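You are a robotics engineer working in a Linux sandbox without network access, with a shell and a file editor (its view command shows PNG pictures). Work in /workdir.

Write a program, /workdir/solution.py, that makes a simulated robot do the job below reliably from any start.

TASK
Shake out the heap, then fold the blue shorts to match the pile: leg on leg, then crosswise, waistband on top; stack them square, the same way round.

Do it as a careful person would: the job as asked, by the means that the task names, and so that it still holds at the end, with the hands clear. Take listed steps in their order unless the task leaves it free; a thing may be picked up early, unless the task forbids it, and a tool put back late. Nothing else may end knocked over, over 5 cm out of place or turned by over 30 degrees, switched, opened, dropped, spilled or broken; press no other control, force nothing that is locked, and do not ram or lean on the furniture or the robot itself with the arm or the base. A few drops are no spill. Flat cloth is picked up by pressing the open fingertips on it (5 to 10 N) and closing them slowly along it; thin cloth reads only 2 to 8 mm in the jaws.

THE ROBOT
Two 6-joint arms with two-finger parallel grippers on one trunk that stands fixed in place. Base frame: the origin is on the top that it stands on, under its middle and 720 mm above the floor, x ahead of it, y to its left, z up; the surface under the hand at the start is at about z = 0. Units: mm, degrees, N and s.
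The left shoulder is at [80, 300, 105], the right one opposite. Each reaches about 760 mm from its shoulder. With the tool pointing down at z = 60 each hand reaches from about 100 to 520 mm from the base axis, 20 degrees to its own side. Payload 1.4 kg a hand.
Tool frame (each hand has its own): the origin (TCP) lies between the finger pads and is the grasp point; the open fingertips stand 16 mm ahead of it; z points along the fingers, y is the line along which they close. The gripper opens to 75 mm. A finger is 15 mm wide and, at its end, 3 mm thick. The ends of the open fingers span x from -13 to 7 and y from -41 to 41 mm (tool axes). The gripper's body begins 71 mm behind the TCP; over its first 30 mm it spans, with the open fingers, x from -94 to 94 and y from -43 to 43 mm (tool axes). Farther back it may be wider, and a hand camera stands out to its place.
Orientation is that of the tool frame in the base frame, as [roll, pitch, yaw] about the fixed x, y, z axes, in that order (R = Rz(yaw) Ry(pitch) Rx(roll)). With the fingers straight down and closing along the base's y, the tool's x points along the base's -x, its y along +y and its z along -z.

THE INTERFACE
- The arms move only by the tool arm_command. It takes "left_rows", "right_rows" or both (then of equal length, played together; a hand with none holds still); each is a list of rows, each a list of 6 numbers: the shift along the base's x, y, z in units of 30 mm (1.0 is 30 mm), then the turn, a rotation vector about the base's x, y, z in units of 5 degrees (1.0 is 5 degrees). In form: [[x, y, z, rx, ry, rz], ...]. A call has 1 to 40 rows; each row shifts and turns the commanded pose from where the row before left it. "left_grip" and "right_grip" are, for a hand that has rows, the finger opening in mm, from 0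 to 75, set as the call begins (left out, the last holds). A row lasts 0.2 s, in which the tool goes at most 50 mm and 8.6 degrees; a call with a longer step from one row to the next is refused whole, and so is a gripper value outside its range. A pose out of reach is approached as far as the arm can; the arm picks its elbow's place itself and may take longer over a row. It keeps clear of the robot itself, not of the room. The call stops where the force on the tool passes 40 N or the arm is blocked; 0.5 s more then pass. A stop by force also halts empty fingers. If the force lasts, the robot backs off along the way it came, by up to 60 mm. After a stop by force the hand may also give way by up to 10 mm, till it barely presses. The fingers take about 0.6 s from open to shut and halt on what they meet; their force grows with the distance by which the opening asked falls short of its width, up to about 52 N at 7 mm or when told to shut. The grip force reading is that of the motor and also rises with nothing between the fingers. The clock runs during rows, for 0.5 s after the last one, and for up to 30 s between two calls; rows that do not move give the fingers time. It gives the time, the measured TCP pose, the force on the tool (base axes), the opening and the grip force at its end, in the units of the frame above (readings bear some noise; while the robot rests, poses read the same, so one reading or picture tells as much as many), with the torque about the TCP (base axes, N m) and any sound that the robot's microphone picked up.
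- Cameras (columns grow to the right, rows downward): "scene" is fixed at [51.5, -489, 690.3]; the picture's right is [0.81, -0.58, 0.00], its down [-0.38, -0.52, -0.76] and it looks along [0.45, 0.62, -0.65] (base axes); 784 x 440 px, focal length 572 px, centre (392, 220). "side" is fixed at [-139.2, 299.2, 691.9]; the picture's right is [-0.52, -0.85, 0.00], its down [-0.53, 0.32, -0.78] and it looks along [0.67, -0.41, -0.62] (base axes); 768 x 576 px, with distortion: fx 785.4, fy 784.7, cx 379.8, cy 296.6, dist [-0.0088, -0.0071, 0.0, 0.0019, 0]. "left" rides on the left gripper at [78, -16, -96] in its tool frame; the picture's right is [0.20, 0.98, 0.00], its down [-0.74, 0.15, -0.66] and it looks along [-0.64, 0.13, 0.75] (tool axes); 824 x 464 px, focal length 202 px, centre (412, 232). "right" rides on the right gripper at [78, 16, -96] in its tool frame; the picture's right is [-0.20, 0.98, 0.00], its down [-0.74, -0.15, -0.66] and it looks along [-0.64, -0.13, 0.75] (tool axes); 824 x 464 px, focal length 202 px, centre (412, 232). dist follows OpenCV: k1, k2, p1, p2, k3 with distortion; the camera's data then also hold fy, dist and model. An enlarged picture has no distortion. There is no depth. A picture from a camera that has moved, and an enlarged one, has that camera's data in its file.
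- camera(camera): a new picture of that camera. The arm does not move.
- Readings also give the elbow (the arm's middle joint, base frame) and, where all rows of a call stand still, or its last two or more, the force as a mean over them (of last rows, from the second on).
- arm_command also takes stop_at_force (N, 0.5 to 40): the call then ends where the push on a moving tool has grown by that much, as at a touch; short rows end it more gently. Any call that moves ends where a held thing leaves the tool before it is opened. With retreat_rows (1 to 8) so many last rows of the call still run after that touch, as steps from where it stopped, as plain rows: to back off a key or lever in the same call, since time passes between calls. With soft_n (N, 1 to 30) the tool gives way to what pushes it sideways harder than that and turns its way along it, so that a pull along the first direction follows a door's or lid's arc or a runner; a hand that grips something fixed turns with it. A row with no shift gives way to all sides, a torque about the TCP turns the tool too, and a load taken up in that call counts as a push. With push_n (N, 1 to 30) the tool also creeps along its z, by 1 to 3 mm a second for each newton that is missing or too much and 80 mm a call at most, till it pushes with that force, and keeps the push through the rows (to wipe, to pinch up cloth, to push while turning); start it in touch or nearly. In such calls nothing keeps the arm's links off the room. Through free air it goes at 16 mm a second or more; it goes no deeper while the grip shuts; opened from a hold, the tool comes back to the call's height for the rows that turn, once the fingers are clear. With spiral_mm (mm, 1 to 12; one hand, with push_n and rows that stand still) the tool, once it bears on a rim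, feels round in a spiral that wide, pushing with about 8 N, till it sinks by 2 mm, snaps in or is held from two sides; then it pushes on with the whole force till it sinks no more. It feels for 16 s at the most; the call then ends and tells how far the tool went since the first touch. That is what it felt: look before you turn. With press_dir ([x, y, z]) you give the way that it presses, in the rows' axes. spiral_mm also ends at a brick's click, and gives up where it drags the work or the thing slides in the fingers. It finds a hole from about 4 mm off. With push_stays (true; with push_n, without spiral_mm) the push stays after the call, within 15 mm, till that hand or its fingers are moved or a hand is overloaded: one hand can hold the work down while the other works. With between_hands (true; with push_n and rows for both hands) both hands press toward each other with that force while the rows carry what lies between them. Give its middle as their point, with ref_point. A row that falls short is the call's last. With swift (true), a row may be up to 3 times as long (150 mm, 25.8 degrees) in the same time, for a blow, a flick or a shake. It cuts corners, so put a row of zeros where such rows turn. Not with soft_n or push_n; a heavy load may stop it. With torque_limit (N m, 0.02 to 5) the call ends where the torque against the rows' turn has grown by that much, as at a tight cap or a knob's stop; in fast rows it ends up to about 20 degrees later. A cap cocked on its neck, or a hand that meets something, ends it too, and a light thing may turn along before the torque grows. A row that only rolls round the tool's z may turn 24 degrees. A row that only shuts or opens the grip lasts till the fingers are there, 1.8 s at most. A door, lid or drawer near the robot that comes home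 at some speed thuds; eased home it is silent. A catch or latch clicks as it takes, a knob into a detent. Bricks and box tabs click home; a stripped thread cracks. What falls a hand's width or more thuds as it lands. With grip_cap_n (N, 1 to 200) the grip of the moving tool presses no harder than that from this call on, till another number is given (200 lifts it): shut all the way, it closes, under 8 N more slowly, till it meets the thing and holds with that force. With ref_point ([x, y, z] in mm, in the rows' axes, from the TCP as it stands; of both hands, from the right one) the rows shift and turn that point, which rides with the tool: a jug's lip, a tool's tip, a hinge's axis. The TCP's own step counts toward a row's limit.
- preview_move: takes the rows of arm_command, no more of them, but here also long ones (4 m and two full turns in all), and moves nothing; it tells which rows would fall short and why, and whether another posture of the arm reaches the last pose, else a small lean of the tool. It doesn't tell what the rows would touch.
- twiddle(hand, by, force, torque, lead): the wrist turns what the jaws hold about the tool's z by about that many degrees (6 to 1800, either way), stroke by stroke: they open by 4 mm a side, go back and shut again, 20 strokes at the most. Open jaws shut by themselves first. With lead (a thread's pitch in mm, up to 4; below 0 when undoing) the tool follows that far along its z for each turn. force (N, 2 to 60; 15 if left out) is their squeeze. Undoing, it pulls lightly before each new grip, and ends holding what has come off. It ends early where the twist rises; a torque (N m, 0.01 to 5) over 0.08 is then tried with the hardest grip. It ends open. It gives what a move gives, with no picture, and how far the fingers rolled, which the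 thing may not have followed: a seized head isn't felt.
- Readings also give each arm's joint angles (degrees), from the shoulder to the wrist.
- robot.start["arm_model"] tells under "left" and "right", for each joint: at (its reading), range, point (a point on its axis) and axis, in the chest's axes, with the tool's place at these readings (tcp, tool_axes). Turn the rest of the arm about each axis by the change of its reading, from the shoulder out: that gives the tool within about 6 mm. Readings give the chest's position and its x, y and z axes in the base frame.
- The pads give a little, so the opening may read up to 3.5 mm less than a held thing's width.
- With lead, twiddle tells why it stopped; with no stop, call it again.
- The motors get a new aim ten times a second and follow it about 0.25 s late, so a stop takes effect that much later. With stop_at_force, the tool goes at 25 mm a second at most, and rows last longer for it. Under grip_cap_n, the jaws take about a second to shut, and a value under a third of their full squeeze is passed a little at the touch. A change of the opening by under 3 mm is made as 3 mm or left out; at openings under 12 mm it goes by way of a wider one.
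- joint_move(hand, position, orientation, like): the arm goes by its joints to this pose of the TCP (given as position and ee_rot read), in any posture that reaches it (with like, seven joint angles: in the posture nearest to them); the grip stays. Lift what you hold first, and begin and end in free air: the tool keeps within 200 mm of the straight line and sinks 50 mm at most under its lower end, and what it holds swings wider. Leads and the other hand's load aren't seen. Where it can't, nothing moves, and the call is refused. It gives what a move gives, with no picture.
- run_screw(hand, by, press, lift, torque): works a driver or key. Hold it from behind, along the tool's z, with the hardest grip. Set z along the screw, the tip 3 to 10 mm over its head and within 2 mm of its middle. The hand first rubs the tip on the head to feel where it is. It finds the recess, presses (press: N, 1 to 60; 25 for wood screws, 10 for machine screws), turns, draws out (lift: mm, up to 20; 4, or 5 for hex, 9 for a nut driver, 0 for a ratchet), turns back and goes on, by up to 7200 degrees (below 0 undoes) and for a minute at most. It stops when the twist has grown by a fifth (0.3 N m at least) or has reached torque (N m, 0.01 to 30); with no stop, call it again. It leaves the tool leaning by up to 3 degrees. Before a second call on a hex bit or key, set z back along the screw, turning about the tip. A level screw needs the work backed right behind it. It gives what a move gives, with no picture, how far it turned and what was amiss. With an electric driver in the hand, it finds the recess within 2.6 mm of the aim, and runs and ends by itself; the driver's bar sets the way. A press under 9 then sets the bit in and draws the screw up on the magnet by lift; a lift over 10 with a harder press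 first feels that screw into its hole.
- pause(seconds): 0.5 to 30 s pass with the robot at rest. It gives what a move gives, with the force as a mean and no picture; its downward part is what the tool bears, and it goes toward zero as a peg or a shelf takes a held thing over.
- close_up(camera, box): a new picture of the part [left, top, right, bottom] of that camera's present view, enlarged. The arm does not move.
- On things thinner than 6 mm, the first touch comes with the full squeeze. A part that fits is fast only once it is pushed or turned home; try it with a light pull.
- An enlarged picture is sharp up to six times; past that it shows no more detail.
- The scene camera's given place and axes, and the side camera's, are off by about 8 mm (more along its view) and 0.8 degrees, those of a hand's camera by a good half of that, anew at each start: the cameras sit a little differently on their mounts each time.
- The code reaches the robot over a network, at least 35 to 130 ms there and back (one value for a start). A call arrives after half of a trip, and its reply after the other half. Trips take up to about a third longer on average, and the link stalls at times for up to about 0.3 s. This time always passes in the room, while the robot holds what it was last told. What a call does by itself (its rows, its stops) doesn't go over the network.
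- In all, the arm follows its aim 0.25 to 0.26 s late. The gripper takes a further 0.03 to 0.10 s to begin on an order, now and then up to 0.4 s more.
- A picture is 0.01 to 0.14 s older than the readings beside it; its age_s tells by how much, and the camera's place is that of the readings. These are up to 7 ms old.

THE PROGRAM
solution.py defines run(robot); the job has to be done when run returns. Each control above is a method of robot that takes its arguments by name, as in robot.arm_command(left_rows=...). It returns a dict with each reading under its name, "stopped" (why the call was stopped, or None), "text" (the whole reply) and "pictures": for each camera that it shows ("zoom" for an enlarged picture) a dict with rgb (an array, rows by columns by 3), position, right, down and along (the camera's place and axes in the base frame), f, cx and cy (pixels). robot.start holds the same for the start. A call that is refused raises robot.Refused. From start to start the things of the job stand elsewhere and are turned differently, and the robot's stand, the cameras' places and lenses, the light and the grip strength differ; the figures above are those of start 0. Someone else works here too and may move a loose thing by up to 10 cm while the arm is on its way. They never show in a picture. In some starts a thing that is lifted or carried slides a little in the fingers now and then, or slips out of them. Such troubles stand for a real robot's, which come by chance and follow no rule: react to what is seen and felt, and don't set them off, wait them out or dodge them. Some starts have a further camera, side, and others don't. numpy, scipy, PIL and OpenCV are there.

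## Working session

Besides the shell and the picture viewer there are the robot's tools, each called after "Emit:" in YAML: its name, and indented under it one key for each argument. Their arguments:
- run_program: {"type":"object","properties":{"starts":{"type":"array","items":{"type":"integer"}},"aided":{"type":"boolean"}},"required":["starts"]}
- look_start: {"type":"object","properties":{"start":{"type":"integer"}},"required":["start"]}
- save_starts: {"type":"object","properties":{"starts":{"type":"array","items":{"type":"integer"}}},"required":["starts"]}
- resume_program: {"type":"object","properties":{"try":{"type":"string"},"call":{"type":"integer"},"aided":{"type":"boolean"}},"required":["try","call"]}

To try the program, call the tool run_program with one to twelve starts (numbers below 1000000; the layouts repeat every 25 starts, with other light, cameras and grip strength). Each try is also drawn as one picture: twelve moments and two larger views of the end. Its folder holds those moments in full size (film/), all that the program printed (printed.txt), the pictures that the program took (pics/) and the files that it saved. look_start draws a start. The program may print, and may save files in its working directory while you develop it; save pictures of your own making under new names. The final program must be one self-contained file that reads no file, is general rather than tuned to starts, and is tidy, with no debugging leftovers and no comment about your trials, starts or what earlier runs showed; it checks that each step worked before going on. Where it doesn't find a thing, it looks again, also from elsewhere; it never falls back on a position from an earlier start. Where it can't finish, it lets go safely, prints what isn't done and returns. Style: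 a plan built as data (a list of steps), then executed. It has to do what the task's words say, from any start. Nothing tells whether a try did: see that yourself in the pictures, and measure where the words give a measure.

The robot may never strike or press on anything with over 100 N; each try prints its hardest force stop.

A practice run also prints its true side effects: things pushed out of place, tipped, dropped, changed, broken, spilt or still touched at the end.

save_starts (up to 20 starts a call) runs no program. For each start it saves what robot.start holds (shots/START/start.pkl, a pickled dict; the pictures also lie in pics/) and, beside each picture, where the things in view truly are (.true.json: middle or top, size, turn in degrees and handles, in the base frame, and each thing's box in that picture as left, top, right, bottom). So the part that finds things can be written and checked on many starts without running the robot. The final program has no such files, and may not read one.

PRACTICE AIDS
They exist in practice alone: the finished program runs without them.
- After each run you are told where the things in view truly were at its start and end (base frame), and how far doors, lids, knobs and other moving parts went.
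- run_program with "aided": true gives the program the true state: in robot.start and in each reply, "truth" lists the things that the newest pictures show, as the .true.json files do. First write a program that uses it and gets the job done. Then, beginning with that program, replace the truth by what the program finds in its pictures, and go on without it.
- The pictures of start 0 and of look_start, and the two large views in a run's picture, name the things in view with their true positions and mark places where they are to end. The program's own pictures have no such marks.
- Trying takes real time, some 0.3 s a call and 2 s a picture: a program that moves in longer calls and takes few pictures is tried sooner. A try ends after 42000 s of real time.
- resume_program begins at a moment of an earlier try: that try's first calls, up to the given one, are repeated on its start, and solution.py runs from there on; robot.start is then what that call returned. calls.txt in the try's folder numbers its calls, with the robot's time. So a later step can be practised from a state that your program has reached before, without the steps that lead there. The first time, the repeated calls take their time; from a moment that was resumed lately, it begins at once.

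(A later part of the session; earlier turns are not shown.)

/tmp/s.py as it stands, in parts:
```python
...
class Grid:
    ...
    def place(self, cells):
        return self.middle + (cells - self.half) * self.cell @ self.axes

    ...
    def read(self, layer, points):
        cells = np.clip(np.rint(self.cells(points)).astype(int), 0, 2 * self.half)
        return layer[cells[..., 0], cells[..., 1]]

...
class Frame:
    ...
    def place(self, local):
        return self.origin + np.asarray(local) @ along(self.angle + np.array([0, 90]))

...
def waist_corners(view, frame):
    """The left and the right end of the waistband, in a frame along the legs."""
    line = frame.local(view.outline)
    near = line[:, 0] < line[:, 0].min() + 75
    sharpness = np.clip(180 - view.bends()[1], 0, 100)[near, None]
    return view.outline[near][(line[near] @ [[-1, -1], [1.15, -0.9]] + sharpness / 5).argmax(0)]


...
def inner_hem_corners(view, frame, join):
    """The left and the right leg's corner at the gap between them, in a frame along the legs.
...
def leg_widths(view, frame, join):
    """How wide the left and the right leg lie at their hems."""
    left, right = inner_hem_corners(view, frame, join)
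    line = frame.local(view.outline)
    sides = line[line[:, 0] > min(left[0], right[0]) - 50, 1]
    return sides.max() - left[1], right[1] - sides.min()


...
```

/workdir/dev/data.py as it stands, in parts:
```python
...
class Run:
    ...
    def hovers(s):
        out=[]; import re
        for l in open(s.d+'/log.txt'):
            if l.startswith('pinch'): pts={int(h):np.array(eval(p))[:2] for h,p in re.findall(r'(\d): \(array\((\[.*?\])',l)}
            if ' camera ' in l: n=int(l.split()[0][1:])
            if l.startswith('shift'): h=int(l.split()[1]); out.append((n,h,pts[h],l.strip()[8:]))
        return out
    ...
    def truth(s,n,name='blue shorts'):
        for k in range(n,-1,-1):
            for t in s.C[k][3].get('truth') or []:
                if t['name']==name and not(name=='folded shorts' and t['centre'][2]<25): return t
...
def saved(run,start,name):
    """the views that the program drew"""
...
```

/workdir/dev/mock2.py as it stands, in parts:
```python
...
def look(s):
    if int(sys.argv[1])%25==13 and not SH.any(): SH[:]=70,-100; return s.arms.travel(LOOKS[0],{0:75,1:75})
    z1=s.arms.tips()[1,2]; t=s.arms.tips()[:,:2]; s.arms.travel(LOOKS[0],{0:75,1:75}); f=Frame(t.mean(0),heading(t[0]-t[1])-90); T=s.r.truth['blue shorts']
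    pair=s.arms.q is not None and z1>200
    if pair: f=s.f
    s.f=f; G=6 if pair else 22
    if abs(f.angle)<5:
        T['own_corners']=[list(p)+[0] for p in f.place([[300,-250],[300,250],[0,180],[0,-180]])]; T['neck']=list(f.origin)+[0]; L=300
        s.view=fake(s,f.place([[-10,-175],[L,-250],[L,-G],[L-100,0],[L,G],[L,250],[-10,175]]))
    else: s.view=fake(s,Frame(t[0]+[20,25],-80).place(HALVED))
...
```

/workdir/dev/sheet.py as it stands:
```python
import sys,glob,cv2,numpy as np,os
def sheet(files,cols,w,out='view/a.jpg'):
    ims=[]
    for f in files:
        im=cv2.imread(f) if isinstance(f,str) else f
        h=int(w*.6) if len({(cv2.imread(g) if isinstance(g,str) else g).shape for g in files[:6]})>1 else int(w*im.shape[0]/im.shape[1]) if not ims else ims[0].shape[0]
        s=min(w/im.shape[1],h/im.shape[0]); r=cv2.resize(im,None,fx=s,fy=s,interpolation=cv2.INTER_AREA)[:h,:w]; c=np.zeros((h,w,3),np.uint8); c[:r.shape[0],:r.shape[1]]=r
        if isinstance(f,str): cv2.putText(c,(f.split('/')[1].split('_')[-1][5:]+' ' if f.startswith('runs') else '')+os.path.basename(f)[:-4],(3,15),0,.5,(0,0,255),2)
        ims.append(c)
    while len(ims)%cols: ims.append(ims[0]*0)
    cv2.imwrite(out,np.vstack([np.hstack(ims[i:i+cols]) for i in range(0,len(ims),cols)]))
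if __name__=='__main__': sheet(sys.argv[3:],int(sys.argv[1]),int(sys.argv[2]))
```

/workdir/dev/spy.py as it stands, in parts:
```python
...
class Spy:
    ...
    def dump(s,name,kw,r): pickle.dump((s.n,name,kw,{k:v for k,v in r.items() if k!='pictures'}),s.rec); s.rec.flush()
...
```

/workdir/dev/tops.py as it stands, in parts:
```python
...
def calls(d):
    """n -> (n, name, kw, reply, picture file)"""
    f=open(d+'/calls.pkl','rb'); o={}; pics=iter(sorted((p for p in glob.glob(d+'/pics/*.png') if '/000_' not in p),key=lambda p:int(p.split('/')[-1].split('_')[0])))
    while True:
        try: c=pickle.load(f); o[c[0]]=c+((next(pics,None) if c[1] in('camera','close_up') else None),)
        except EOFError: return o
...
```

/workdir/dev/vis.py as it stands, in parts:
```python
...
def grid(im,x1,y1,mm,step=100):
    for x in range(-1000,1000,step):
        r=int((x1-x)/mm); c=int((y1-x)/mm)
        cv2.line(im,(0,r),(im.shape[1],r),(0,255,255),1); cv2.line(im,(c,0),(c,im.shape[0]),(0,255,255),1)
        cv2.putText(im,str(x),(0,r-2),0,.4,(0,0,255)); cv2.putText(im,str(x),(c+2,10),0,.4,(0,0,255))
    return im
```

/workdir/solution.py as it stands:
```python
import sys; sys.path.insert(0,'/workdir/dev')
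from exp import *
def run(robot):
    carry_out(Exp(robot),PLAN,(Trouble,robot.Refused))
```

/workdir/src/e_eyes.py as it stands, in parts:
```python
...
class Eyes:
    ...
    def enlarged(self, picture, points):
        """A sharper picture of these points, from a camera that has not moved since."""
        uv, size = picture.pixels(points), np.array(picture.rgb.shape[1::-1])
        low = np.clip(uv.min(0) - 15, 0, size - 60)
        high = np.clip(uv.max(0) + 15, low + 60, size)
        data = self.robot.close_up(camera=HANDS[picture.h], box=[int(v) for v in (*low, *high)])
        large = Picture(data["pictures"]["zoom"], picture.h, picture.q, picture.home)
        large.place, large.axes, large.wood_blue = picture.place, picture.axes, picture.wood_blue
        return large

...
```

```bash
cd /workdir; cat dev/build.py; python3 dev/build.py; wc -l solution.py; grep -n "log\b\|peek\|draw(\|note(" solution.py; python3 -m pyflakes solution.py 2>&1 | head; python3 -c "import solution"; cp -r src old/src_044; cp solution.py old/solution_044.py; cat dev/es.py dev/st.py dev/zs.py
```

```text
import glob,re,sys
src=''.join(open(f).read().rstrip('\n')+'\n\n\n' for f in sorted(glob.glob('/workdir/src/*.py')))
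out=[l for l in src.rstrip('\n').split('\n') if not(re.match(r'\s*log\(',l) or l.rstrip().endswith('# log'))]
for i,l in enumerate(out):
    if len(l)>100: print('long',i+1,len(l),l.strip()[:50])
s='\n'.join(out)+'\n'; compile(s,'solution.py','exec'); open(sys.argv[1] if len(sys.argv)>1 else '/workdir/solution.py','w').write(s); print(len(out),'lines')
1490 lines
1490 solution.py
401:    return np.log(2 * rgb[..., 2] / (rgb[..., 0] + rgb[..., 1]))
513:        shade = blurred(np.log(self.sample(points)[0][..., 1:].sum(-1) + 10), 1)
559:            shade = blurred(np.log(rgb[..., 1:].sum(-1) + 10), 1)
582:        self.grey = cv2.GaussianBlur(np.log(picture.rgb @ np.float32([0.5, 0.3, 0.2]) + 20),
676:    light = np.log(np.max([picture.rgb.max(-1) for picture in pictures], 0) + np.float32(40))
847:        shade = np.log(rgb[..., 1:].sum(-1) + 10).reshape(patches.shape[:-1]).mean(-1)
1213:    def withdraw(self, troubles):
1484:                    job.withdraw(troubles)
python3.13: No module named pyflakes
# es.py RUN cols width [starts] : last right-camera picture of each try, from above at the stack's height
import sys,glob,json; sys.path.insert(0,'/workdir/dev')
from sheet import *
run,cols,w=sys.argv[1:4]; ims=[]
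for dr in [f'runs/{run}_start{s}' for s in sys.argv[4:]] or sorted(glob.glob(f'runs/{run}_*')):
    f=sorted(glob.glob(dr+'/pics/*_right.png'))[-1]; d=json.load(open(f[:-3]+'json')); im=cv2.imread(f)
    def top(c,h,st):
        X,Y=np.meshgrid(np.arange(c[0]+h,c[0]-h,-st),np.arange(c[1]+h,c[1]-h,-st),indexing='ij'); P=np.dstack([X,Y,0*X+50])-d['position']
        k=P@np.array([d['right'],d['down'],d['along']]).T; uv=(k[...,:2]/np.maximum(k[...,2:],1)*d['f']+[d['cx'],d['cy']]).astype('f4')
        return cv2.remap(im,uv,None,cv2.INTER_CUBIC),X,Y
    o,X,Y=top((400,-280),300,3.); m=o[...,0].astype(int)-o[...,2]>25; c=(X[m].mean(),Y[m].mean()) if m.any() else (400,-280)
    o=top(c,210,1.)[0]; cv2.putText(o,dr.split('start')[1],(3,18),0,.7,(0,255,255),2); ims.append(o)
sheet(ims,int(cols),int(w))
# st.py RUN cols width starts : every look at the stack (third picture of each), from above
import sys,glob,json; sys.path.insert(0,'/workdir/dev')
from sheet import *
run,cols,w=sys.argv[1:4]; ims=[]
for s in sys.argv[4:]:
    dr=f'runs/{run}_start{s}'; F=sorted(glob.glob(dr+'/pics/*_right.png'),key=lambda f:int(f.split('/')[-1].split('_')[0]))
    c=None
    ref=np.array(json.load(open(F[-1][:-3]+'json'))['position'])
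    F=[f for f in F if np.linalg.norm(np.array(json.load(open(f[:-3]+'json'))['position'])-ref)<25]
    for f in F:
        d=json.load(open(f[:-3]+'json')); im=cv2.imread(f)
        def top(c,h,st):
            X,Y=np.meshgrid(np.arange(c[0]+h,c[0]-h,-st),np.arange(c[1]+h,c[1]-h,-st),indexing='ij'); P=np.dstack([X,Y,0*X+50])-d['position']
            k=P@np.array([d['right'],d['down'],d['along']]).T; uv=(k[...,:2]/np.maximum(k[...,2:],1)*d['f']+[d['cx'],d['cy']]).astype('f4')
            return cv2.remap(im,uv,None,cv2.INTER_CUBIC),X,Y
        if c is None:
            o,X,Y=top((400,-280),300,3.); m=o[...,0].astype(int)-o[...,2]>25; c=(X[m].mean(),Y[m].mean()) if m.any() else (400,-280)
        o=top(c,210,1.)[0]; cv2.putText(o,s+' '+f.split('/')[-1][:3],(3,18),0,.7,(0,255,255),2); ims.append(o)
sheet(ims,int(cols),int(w))
# zs.py RUN cols width starts... : top-down views from the zoom pictures of an unaided try (left camera first)
import sys,glob,json; sys.path.insert(0,'/workdir/dev')
from sheet import *
run,cols,w=sys.argv[1:4]; ims=[]
for s in sys.argv[4:]:
    Z=sorted(glob.glob(f'runs/{run}_start{s}/pics/*_zoom.png'))[::2]
    for f in Z:
        d=json.load(open(f[:-3]+'json')); im=cv2.imread(f)
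        X,Y=np.meshgrid(np.arange(740,60,-2.),np.arange(480,-240,-2.),indexing='ij'); P=np.dstack([X,Y,0*X+3])-d['position']
        c=P@np.array([d['right'],d['down'],d['along']]).T; uv=(c[...,:2]/np.maximum(c[...,2:],1)*d['f']+[d['cx'],d['cy']]).astype('f4')
        o=cv2.remap(im,uv,None,cv2.INTER_LINEAR); cv2.putText(o,f"{s} {f.split('/')[-1][:3]}",(3,16),0,.55,(0,255,255),2); ims.append(o)
sheet(ims,int(cols),int(w))
```

Emit:
run_program:
  starts: [423,424,425,426,427,428,429,430,431,432,433,434]

```text
start 423: the program ran to its end; ended at 231 s after 135 calls; force stops 0; side effects: none; picture: runs/044_start423/film.png
truly, at the start (base frame, mm): blue shorts middle [423.0, 211.0, 34.0], its own corners (two of the hem, then the upper outer ends) [[469.0, 217.0, 1.0], [414.0, 335.0, 1.0], [318.0, 297.0, 5.0], [347.0, 150.0, 2.0]], the middle of its top edge [377.0, 274.0, 1.0], 18% lying open; folded shorts middle [439.0, -284.0, 34.0], turned 90.0 degrees; folded shorts middle [459.0, -283.0, 18.0], turned 87.0 degrees; clothes board middle [443.0, -288.0, 5.0], turned 89.0 degrees; clay pot middle [450.0, -680.0, 43.0], turned 90.0 degrees; table gas stove middle [80.0, -620.0, 50.0], turned -90.0 degrees
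truly, at the end (base frame, mm): blue shorts middle [450.0, -305.0, 53.0], its own corners (two of the hem, then the upper outer ends) [[397.0, -145.0, 61.0], [428.0, -148.0, 44.0], [307.0, -264.0, 65.0], [298.0, -259.0, 43.0]], the middle of its top edge [302.0, -436.0, 57.0], 30% lying open; table gas stove middle [80.0, -620.0, 50.0], turned -90.0 degrees; clay pot middle [450.0, -680.0, 43.0], turned 90.0 degrees; table gas stove cartridge cover middle [72.0, -740.0, 92.0], turned to -0.0 degrees (shut 0.0, open 110.0); folded shorts middle [439.0, -285.0, 34.0], turned 90.0 degrees; folded shorts middle [459.0, -283.0, 18.0], turned 87.0 degrees; clothes board middle [443.0, -288.0, 5.0], turned 89.0 degrees
truly, parts that move: table gas stove cartridge cover turns from 0 (shut) to 110 (open) degrees: -0 at the start, -0 to -0 on the way, -0 at the end
The shorts lie folded on the pile.

start 424: the program ran to its end; ended at 225 s after 132 calls; force stops 0; side effects: none; picture: runs/044_start424/film.png
truly, at the start (base frame, mm): blue shorts middle [443.0, 165.0, 34.0], its own corners (two of the hem, then the upper outer ends) [[488.0, 154.0, 1.0], [481.0, 284.0, 1.0], [377.0, 284.0, 5.0], [349.0, 137.0, 2.0]], the middle of its top edge [424.0, 241.0, 1.0], 18% lying open; folded shorts middle [383.0, -287.0, 34.0], turned 90.0 degrees; folded shorts middle [403.0, -286.0, 18.0], turned 87.0 degrees; clothes board middle [387.0, -291.0, 5.0], turned 89.0 degrees; clay pot middle [400.0, -730.0, 43.0], turned 90.0 degrees
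truly, at the end (base frame, mm): blue shorts middle [395.0, -315.0, 53.0], its own corners (two of the hem, then the upper outer ends) [[343.0, -144.0, 45.0], [354.0, -187.0, 44.0], [260.0, -304.0, 88.0], [257.0, -288.0, 44.0]], the middle of its top edge [259.0, -453.0, 52.0], 30% lying open; folded shorts middle [383.0, -287.0, 34.0], turned 90.0 degrees; clay pot middle [400.0, -730.0, 43.0], turned 90.0 degrees; folded shorts middle [403.0, -286.0, 18.0], turned 87.0 degrees; table gas stove middle [30.0, -670.0, 50.0], turned -90.0 degrees; clothes board middle [387.0, -291.0, 5.0], turned 89.0 degrees
The shorts lie folded on the pile.

start 425: the program ran to its end; ended at 252 s after 152 calls; force stops 0; side effects: none; picture: runs/044_start425/film.png
truly, at the start (base frame, mm): blue shorts middle [412.0, 127.0, 34.0], its own corners (two of the hem, then the upper outer ends) [[454.0, 108.0, 1.0], [472.0, 237.0, 1.0], [370.0, 257.0, 5.0], [314.0, 117.0, 2.0]], the middle of its top edge [407.0, 205.0, 1.0], 18% lying open; folded shorts middle [438.0, -299.0, 34.0], turned 93.0 degrees; folded shorts middle [457.0, -297.0, 18.0], turned 91.0 degrees; clothes board middle [443.0, -302.0, 5.0], turned 92.0 degrees
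truly, at the end (base frame, mm): blue shorts middle [455.0, -311.0, 53.0], its own corners (two of the hem, then the upper outer ends) [[392.0, -148.0, 51.0], [425.0, -180.0, 44.0], [324.0, -289.0, 70.0], [299.0, -277.0, 54.0]], the middle of its top edge [317.0, -436.0, 57.0], 30% lying open; table gas stove middle [80.0, -720.0, 50.0], turned -90.0 degrees; folded shorts middle [439.0, -299.0, 34.0], turned 93.0 degrees; folded shorts middle [458.0, -297.0, 18.0], turned 91.0 degrees; clothes board middle [443.0, -302.0, 5.0], turned 92.0 degrees; clay pot middle [450.0, -780.0, 43.0], turned 90.0 degrees
The shorts lie folded on the pile.

start 426: the program ran to its end; ended at 333 s after 215 calls; force stops 0; side effects: none; picture: runs/044_start426/film.png
truly, at the start (base frame, mm): blue shorts middle [326.0, 227.0, 34.0], its own corners (two of the hem, then the upper outer ends) [[363.0, 198.0, 1.0], [409.0, 320.0, 1.0], [314.0, 362.0, 5.0], [229.0, 239.0, 2.0]], the middle of its top edge [339.0, 304.0, 1.0], 18% lying open; folded shorts middle [329.0, -240.0, 34.0], turned 92.0 degrees; folded shorts middle [348.0, -238.0, 18.0], turned 90.0 degrees; clothes board middle [333.0, -244.0, 5.0], turned 91.0 degrees; clay pot middle [350.0, -680.0, 43.0], turned 90.0 degrees
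truly, at the end (base frame, mm): blue shorts middle [344.0, -259.0, 55.0], its own corners (two of the hem, then the upper outer ends) [[231.0, -139.0, 42.0], [324.0, -114.0, 45.0], [188.0, -230.0, 42.0], [218.0, -213.0, 46.0]], the middle of its top edge [238.0, -386.0, 56.0], 28% lying open; clay pot middle [350.0, -680.0, 43.0], turned 90.0 degrees; folded shorts middle [329.0, -241.0, 34.0], turned 92.0 degrees; folded shorts middle [348.0, -238.0, 18.0], turned 90.0 degrees; table gas stove middle [-20.0, -620.0, 50.0], turned -90.0 degrees; clothes board middle [333.0, -244.0, 5.0], turned 91.0 degrees
Could not spread the shorts by their waistband: the hands held only a part of the waistband.
The shorts lie folded on the pile.

start 427: the program ran to its end; ended at 613 s after 406 calls; force stops 0; side effects: none; picture: runs/044_start427/film.png
truly, at the start (base frame, mm): blue shorts middle [334.0, 230.0, 34.0], its own corners (two of the hem, then the upper outer ends) [[379.0, 217.0, 1.0], [376.0, 347.0, 1.0], [272.0, 351.0, 5.0], [239.0, 205.0, 2.0]], the middle of its top edge [317.0, 306.0, 1.0], 18% lying open; folded shorts middle [357.0, -284.0, 34.0], turned 90.0 degrees; folded shorts middle [376.0, -281.0, 18.0], turned 88.0 degrees; clothes board middle [361.0, -287.0, 5.0], turned 89.0 degrees; clay pot middle [350.0, -680.0, 43.0], turned 90.0 degrees
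truly, at the end (base frame, mm): blue shorts middle [408.0, 119.0, 5.0], its own corners (two of the hem, then the upper outer ends) [[529.0, 224.0, 7.0], [578.0, -29.0, -124.0], [234.0, 38.0, 23.0], [209.0, 225.0, 14.0]], the middle of its top edge [286.0, 161.0, 23.0], 54% lying open; folded shorts middle [357.0, -284.0, 34.0], turned 90.0 degrees; folded shorts middle [376.0, -281.0, 18.0], turned 88.0 degrees; clothes board middle [361.0, -287.0, 5.0], turned 89.0 degrees
Could not fold leg on leg: the jaws did not catch all of the cloth.
Could not fold leg on leg: the legs do not lie on each other.
Could not spread the shorts by their waistband: the hands held only a part of the waistband.
Could not spread the shorts by their waistband: the jaws did not catch all of the cloth.
Could not spread the shorts by their waistband: the hands held only a part of the waistband.
Could not spread the shorts by their waistband: the hands held only a part of the waistband.
Could not spread the shorts by their waistband: the hands held only a part of the waistband.
Could not spread the shorts by their waistband: the jaws did not catch all of the cloth.
Could not spread the shorts by their waistband: the hands held only a part of the waistband.
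Could not spread the shorts by their waistband: the hands held only a part of the waistband.
Could not spread the shorts by their waistband: the hands held only a part of the waistband.
Could not spread the shorts by their waistband: the hands held only a part of the waistband.
Not done: spread the shorts by their waistband; lay the legs side by side; fold leg on leg; see where the pile is; fold crosswise onto the pile; lay the legs' side on the pile's; smooth the shorts; have the stack square.

start 428: the program ran to its end; ended at 281 s after 174 calls; force stops 0; side effects: none; picture: runs/044_start428/film.png
truly, at the start (base frame, mm): blue shorts middle [431.0, 189.0, 34.0], its own corners (two of the hem, then the upper outer ends) [[478.0, 188.0, 1.0], [443.0, 313.0, 1.0], [342.0, 291.0, 5.0], [345.0, 141.0, 2.0]], the middle of its top edge [396.0, 259.0, 1.0], 18% lying open; folded shorts middle [391.0, -302.0, 34.0], turned 87.0 degrees; folded shorts middle [411.0, -306.0, 18.0], turned 84.0 degrees; clothes board middle [395.0, -306.0, 5.0], turned 85.0 degrees; clay pot middle [400.0, -730.0, 43.0], turned 90.0 degrees
truly, at the end (base frame, mm): blue shorts middle [407.0, -335.0, 53.0], its own corners (two of the hem, then the upper outer ends) [[359.0, -157.0, 49.0], [386.0, -169.0, 44.0], [264.0, -322.0, 65.0], [274.0, -316.0, 45.0]], the middle of its top edge [283.0, -480.0, 51.0], 29% lying open; folded shorts middle [391.0, -303.0, 34.0], turned 86.0 degrees; folded shorts middle [411.0, -306.0, 18.0], turned 84.0 degrees; clothes board middle [395.0, -306.0, 5.0], turned 85.0 degrees
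truly, parts that move: table gas stove cartridge cover turns from 0 (shut) to 110 (open) degrees: -0 at the start, -0 to -0 on the way, -0 at the end
Could not have the stack square: an edge of the shorts lies 33 mm from the pile's.
Not done: have the stack square.

start 429: the program ran to its end; ended at 236 s after 151 calls; force stops 0; side effects: none; picture: runs/044_start429/film.png
truly, at the start (base frame, mm): blue shorts middle [409.0, 94.0, 34.0], its own corners (two of the hem, then the upper outer ends) [[453.0, 77.0, 1.0], [462.0, 207.0, 1.0], [358.0, 220.0, 5.0], [313.0, 77.0, 2.0]], the middle of its top edge [399.0, 171.0, 1.0], 18% lying open; folded shorts middle [433.0, -359.0, 34.0], turned 89.0 degrees; folded shorts middle [453.0, -360.0, 18.0], turned 86.0 degrees; clothes board middle [437.0, -363.0, 5.0], turned 88.0 degrees
truly, at the end (base frame, mm): blue shorts middle [434.0, -384.0, 52.0], its own corners (two of the hem, then the upper outer ends) [[395.0, -208.0, 54.0], [433.0, -256.0, 43.0], [290.0, -337.0, 63.0], [303.0, -340.0, 45.0]], the middle of its top edge [277.0, -501.0, 42.0], 29% lying open; folded shorts middle [434.0, -359.0, 34.0], turned 89.0 degrees; folded shorts middle [454.0, -360.0, 18.0], turned 86.0 degrees; clothes board middle [437.0, -363.0, 5.0], turned 88.0 degrees; table gas stove middle [80.0, -720.0, 50.0], turned -90.0 degrees; clay pot middle [450.0, -780.0, 43.0], turned 90.0 degrees
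The shorts lie folded on the pile.

start 430: the program ran to its end; ended at 270 s after 158 calls; force stops 0; side effects: none; picture: runs/044_start430/film.png
truly, at the start (base frame, mm): blue shorts middle [441.0, 187.0, 34.0], its own corners (two of the hem, then the upper outer ends) [[485.0, 170.0, 1.0], [494.0, 299.0, 1.0], [391.0, 313.0, 5.0], [344.0, 171.0, 2.0]], the middle of its top edge [432.0, 264.0, 1.0], 18% lying open; folded shorts middle [404.0, -276.0, 34.0], turned 93.0 degrees; folded shorts middle [423.0, -274.0, 18.0], turned 90.0 degrees; clothes board middle [408.0, -280.0, 5.0], turned 92.0 degrees; clay pot middle [400.0, -730.0, 43.0], turned 90.0 degrees
truly, at the end (base frame, mm): blue shorts middle [415.0, -300.0, 52.0], its own corners (two of the hem, then the upper outer ends) [[328.0, -138.0, 54.0], [379.0, -182.0, 44.0], [268.0, -284.0, 74.0], [268.0, -267.0, 52.0]], the middle of its top edge [302.0, -443.0, 53.0], 29% lying open; clay pot middle [400.0, -730.0, 43.0], turned 90.0 degrees; table gas stove middle [30.0, -670.0, 50.0], turned -90.0 degrees; folded shorts middle [404.0, -276.0, 34.0], turned 93.0 degrees; folded shorts middle [423.0, -274.0, 18.0], turned 90.0 degrees; table gas stove gas valve middle [117.0, -790.0, 49.0], slid to -0.0 (shut 0.0, open 14.0); clothes board middle [408.0, -280.0, 5.0], turned 92.0 degrees
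truly, parts that move: table gas stove gas valve slides from 0 (shut) to 14 (open) mm: -0 at the start, -0 to -0 on the way, -0 at the end; table gas stove cartridge cover turns from 0 (shut) to 110 (open) degrees: -0 at the start, -0 to -0 on the way, -0 at the end
The shorts lie folded on the pile.

start 431: the program ran to its end; ended at 242 s after 152 calls; force stops 0; side effects: none; picture: runs/044_start431/film.png
truly, at the start (base frame, mm): blue shorts middle [399.0, 113.0, 34.0], its own corners (two of the hem, then the upper outer ends) [[440.0, 91.0, 1.0], [467.0, 218.0, 1.0], [367.0, 246.0, 5.0], [301.0, 111.0, 2.0]], the middle of its top edge [401.0, 191.0, 1.0], 18% lying open; folded shorts middle [441.0, -354.0, 34.0], turned 97.0 degrees; folded shorts middle [459.0, -355.0, 18.0], turned 94.0 degrees; clothes board middle [446.0, -358.0, 5.0], turned 96.0 degrees
truly, at the end (base frame, mm): blue shorts middle [448.0, -368.0, 52.0], its own corners (two of the hem, then the upper outer ends) [[384.0, -201.0, 55.0], [413.0, -239.0, 44.0], [297.0, -339.0, 62.0], [298.0, -340.0, 58.0]], the middle of its top edge [314.0, -511.0, 56.0], 29% lying open; folded shorts middle [441.0, -355.0, 34.0], turned 97.0 degrees; table gas stove middle [80.0, -720.0, 50.0], turned -90.0 degrees; folded shorts middle [459.0, -355.0, 18.0], turned 94.0 degrees; clothes board middle [446.0, -358.0, 5.0], turned 96.0 degrees; clay pot middle [450.0, -780.0, 43.0], turned 90.0 degrees
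truly, parts that move: table gas stove cartridge cover turns from 0 (shut) to 110 (open) degrees: -0 at the start, -0 to -0 on the way, -0 at the end
The shorts lie folded on the pile.

start 432: the program ran to its end; ended at 290 s after 176 calls; force stops 0; side effects: none; picture: runs/044_start432/film.png
truly, at the start (base frame, mm): blue shorts middle [342.0, 94.0, 34.0], its own corners (two of the hem, then the upper outer ends) [[389.0, 92.0, 1.0], [355.0, 218.0, 1.0], [253.0, 197.0, 5.0], [256.0, 47.0, 2.0]], the middle of its top edge [308.0, 164.0, 1.0], 18% lying open; folded shorts middle [338.0, -361.0, 34.0], turned 94.0 degrees; folded shorts middle [357.0, -360.0, 18.0], turned 91.0 degrees; clothes board middle [342.0, -365.0, 5.0], turned 92.0 degrees
truly, at the end (base frame, mm): blue shorts middle [353.0, -380.0, 53.0], its own corners (two of the hem, then the upper outer ends) [[265.0, -223.0, 43.0], [323.0, -253.0, 43.0], [205.0, -360.0, 68.0], [214.0, -333.0, 57.0]], the middle of its top edge [228.0, -513.0, 50.0], 29% lying open; folded shorts middle [338.0, -361.0, 34.0], turned 94.0 degrees; folded shorts middle [357.0, -360.0, 18.0], turned 91.0 degrees; clothes board middle [342.0, -365.0, 5.0], turned 92.0 degrees; clay pot middle [350.0, -780.0, 43.0], turned 90.0 degrees
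Could not spread the shorts by their waistband: a leg lies doubled over.
The shorts lie folded on the pile.

start 433: the program ran to its end; ended at 230 s after 151 calls; force stops 0; side effects: none; picture: runs/044_start433/film.png
truly, at the start (base frame, mm): blue shorts middle [417.0, 89.0, 34.0], its own corners (two of the hem, then the upper outer ends) [[463.0, 81.0, 1.0], [446.0, 210.0, 1.0], [342.0, 202.0, 5.0], [325.0, 53.0, 2.0]], the middle of its top edge [391.0, 163.0, 1.0], 18% lying open; folded shorts middle [443.0, -360.0, 34.0], turned 95.0 degrees; folded shorts middle [462.0, -360.0, 18.0], turned 93.0 degrees; clothes board middle [448.0, -363.0, 5.0], turned 94.0 degrees
truly, at the end (base frame, mm): blue shorts middle [456.0, -375.0, 53.0], its own corners (two of the hem, then the upper outer ends) [[368.0, -237.0, 44.0], [436.0, -230.0, 44.0], [312.0, -345.0, 61.0], [321.0, -310.0, 62.0]], the middle of its top edge [314.0, -495.0, 46.0], 29% lying open; folded shorts middle [443.0, -360.0, 34.0], turned 95.0 degrees; folded shorts middle [462.0, -360.0, 18.0], turned 93.0 degrees; table gas stove middle [80.0, -720.0, 50.0], turned -90.0 degrees; clothes board middle [448.0, -363.0, 5.0], turned 94.0 degrees; clay pot middle [450.0, -780.0, 43.0], turned 90.0 degrees
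The shorts lie folded on the pile.

start 434: the program ran to its end; ended at 352 s after 227 calls; force stops 0; side effects: none; picture: runs/044_start434/film.png
truly, at the start (base frame, mm): blue shorts middle [402.0, 141.0, 34.0], its own corners (two of the hem, then the upper outer ends) [[440.0, 114.0, 1.0], [484.0, 236.0, 1.0], [388.0, 277.0, 5.0], [305.0, 152.0, 2.0]], the middle of its top edge [414.0, 219.0, 1.0], 18% lying open; folded shorts middle [449.0, -299.0, 34.0], turned 91.0 degrees; folded shorts middle [469.0, -296.0, 18.0], turned 88.0 degrees; clothes board middle [453.0, -303.0, 5.0], turned 90.0 degrees
truly, at the end (base frame, mm): blue shorts middle [448.0, -322.0, 56.0], its own corners (two of the hem, then the upper outer ends) [[403.0, -177.0, 44.0], [473.0, -190.0, 44.0], [285.0, -374.0, 59.0], [289.0, -312.0, 35.0]], the middle of its top edge [371.0, -216.0, 68.0], 32% lying open; folded shorts middle [450.0, -300.0, 34.0], turned 91.0 degrees; folded shorts middle [469.0, -296.0, 18.0], turned 88.0 degrees; clothes board middle [454.0, -303.0, 5.0], turned 90.0 degrees
Could not fold leg on leg: the jaws did not catch all of the cloth.
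Could not have the stack square: an edge of the shorts lies 30 mm from the pile's.
Not done: have the stack square.
```

```bash
cd /workdir; python3 dev/es.py 044 4 420; ls runs/044_start434; head -5 runs/044_start434/calls.txt | cut -c1-300
```

```text
calls.txt
film
film.png
pics
printed.txt
solution.py
1 3.5 s arm_command
2 4.3 s arm_command
3 4.3 s camera
4 4.5 s camera
5 7.1 s arm_command
```

View /workdir/view/a.jpg

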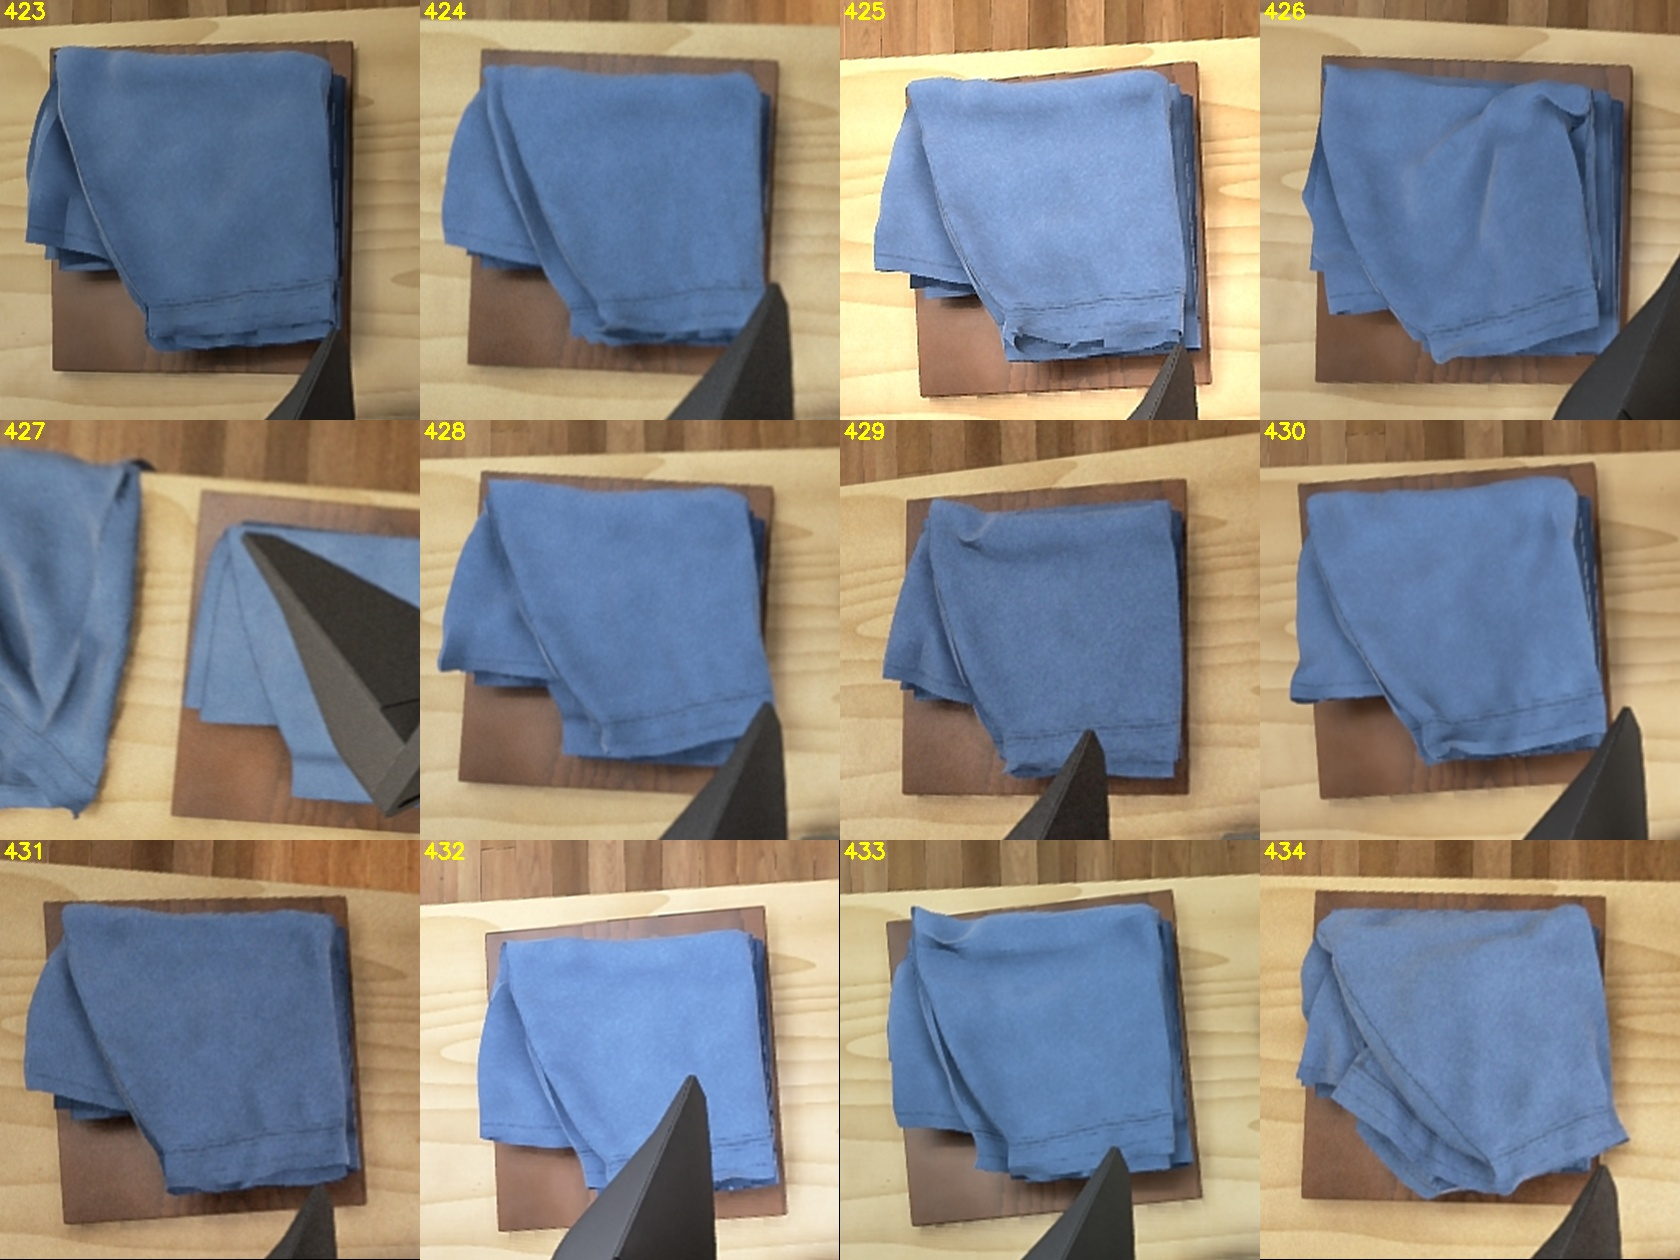

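```bash
cd /workdir; python3 dev/zs.py 044 5 360 434 427 426; cut -d' ' -f1,2,4 runs/044_start434/calls.txt | sed 's/arm_command/a/; s/camera/c/; s/close_up/z/' | sed -n 60,150p | tr '\n' '|'; ls runs/044_start434/pics | grep png | tr '\n' ' '
```

```text
60 99.3 a|61 101.6 a|62 109.5 a|63 110.7 a|64 113.4 a|65 117.4 a|66 118.2 a|67 118.3 c|68 118.4 c|69 119.0 z|70 119.1 z|71 122.6 a|72 122.7 c|73 124.1 a|74 125.1 a|75 126.7 a|76 129.8 a|77 131.1 a|78 131.9 a|79 133.1 a|80 134.3 a|81 135.1 a|82 136.1 a|83 137.5 a|84 141.0 a|85 141.8 a|86 141.9 c|87 142.0 c|88 142.6 z|89 142.7 z|90 146.2 a|91 146.9 joint_move|92 147.0 c|93 147.2 c|94 148.6 a|95 149.5 a|96 150.3 a|97 152.0 a|98 156.6 a|99 157.4 a|100 158.2 a|101 159.4 a|102 161.0 a|103 165.3 a|104 166.1 a|105 166.9 a|106 168.1 a|107 169.6 a|108 173.7 a|109 175.0 a|110 175.8 a|111 177.0 a|112 178.5 a|113 180.3 a|114 182.7 a|115 183.5 a|116 183.6 c|117 183.7 c|118 184.2 z|119 184.4 z|120 187.6 a|121 187.7 c|122 187.8 c|123 189.2 a|124 190.2 a|125 191.0 a|126 192.7 a|127 197.8 a|128 199.1 a|129 199.9 a|130 201.3 a|131 205.3 a|132 207.5 a|133 213.8 a|134 219.4 a|135 222.9 a|136 226.3 a|137 227.1 a|138 227.2 c|139 227.3 c|140 227.8 z|141 227.9 z|142 228.0 c|143 231.6 a|144 231.7 c|145 231.8 c|146 233.5 a|147 234.3 a|148 235.1 a|149 236.9 a|150 240.2 a|000_left.png 000_right.png 000_scene.png 000_side.png 003_left.png 004_right.png 008_left.png 009_right.png 012_left.png 013_right.png 014_zoom.png 016_zoom.png 018_left.png 051_left.png 052_right.png 053_zoom.png 054_zoom.png 057_left.png 058_right.png 083_left.png 084_right.png 085_zoom.png 086_zoom.png 088_left.png 105_left.png 106_right.png 107_zoom.png 108_zoom.png 111_left.png 112_right.png 139_left.png 140_right.png 141_zoom.png 143_zoom.png 145_left.png 146_right.png 165_left.png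 166_right.png 167_zoom.png 168_zoom.png 169_right.png 171_left.png 172_right.png 191_left.png 192_right.png 195_right.png 198_left.png 199_right.png 216_left.png 217_right.png 220_right.png 222_left.png 223_right.png 256_left.png 257_right.png 260_right.png 
```

View /workdir/view/a.jpg

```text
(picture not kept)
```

```bash
cd /workdir; cat > /tmp/s1.py <<'E'
import sys; sys.path.insert(0,'/workdir/dev')
from data import *
import re
out=[]
for r in range(35,44):
  for d in sorted(glob.glob(f'/workdir/runs/{r:03d}_*')):
    if not os.path.exists(d+'/calls.pkl'): continue
    s=int(d.split('start')[1]); L=open(d+'/log.txt').read()
    try: V=sorted([(v.n,k,v) for k in('first','pair','MI','half') for v in saved(f'{r:03d}',s,k)],key=lambda t:t[0])
    except Exception as e: print(r,s,'err',repr(e)[:60]); continue
    for n,k,v in V:
        T=v.R.truth(n); out.append(dict(run=r,s=s,n=n,k=k,outline=v.outline,cloth=np.packbits(v.cloth),grid=(v.grid.middle,v.grid.half*2.),oc=np.array(T['own_corners']+[T['neck']]),legs=None))
        if k in('pair','MI') or k=='first':
            try:
                desk=Frame(np.array([0,v.grid.middle[1]]),0); out[-1]['wc']=waist_corners(v,desk); out[-1]['legs']=leg_widths(v,desk,0); out[-1]['ih']=desk.place(inner_hem_corners(v,desk,0))
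            except Exception: pass
        if k=='half': out[-1]['fit']=fit(v,HALVED,[-78]); out[-1]['fit']=(out[-1]['fit'][0].origin,out[-1]['fit'][0].angle,out[-1]['fit'][1])
pickle.dump(out,open('/workdir/dev/views.pkl','wb')); print(len(out))
E
time python3 /tmp/s1.py
```

```text
293
real	0m57.562s
user	1m6.374s
sys	0m2.930s
```

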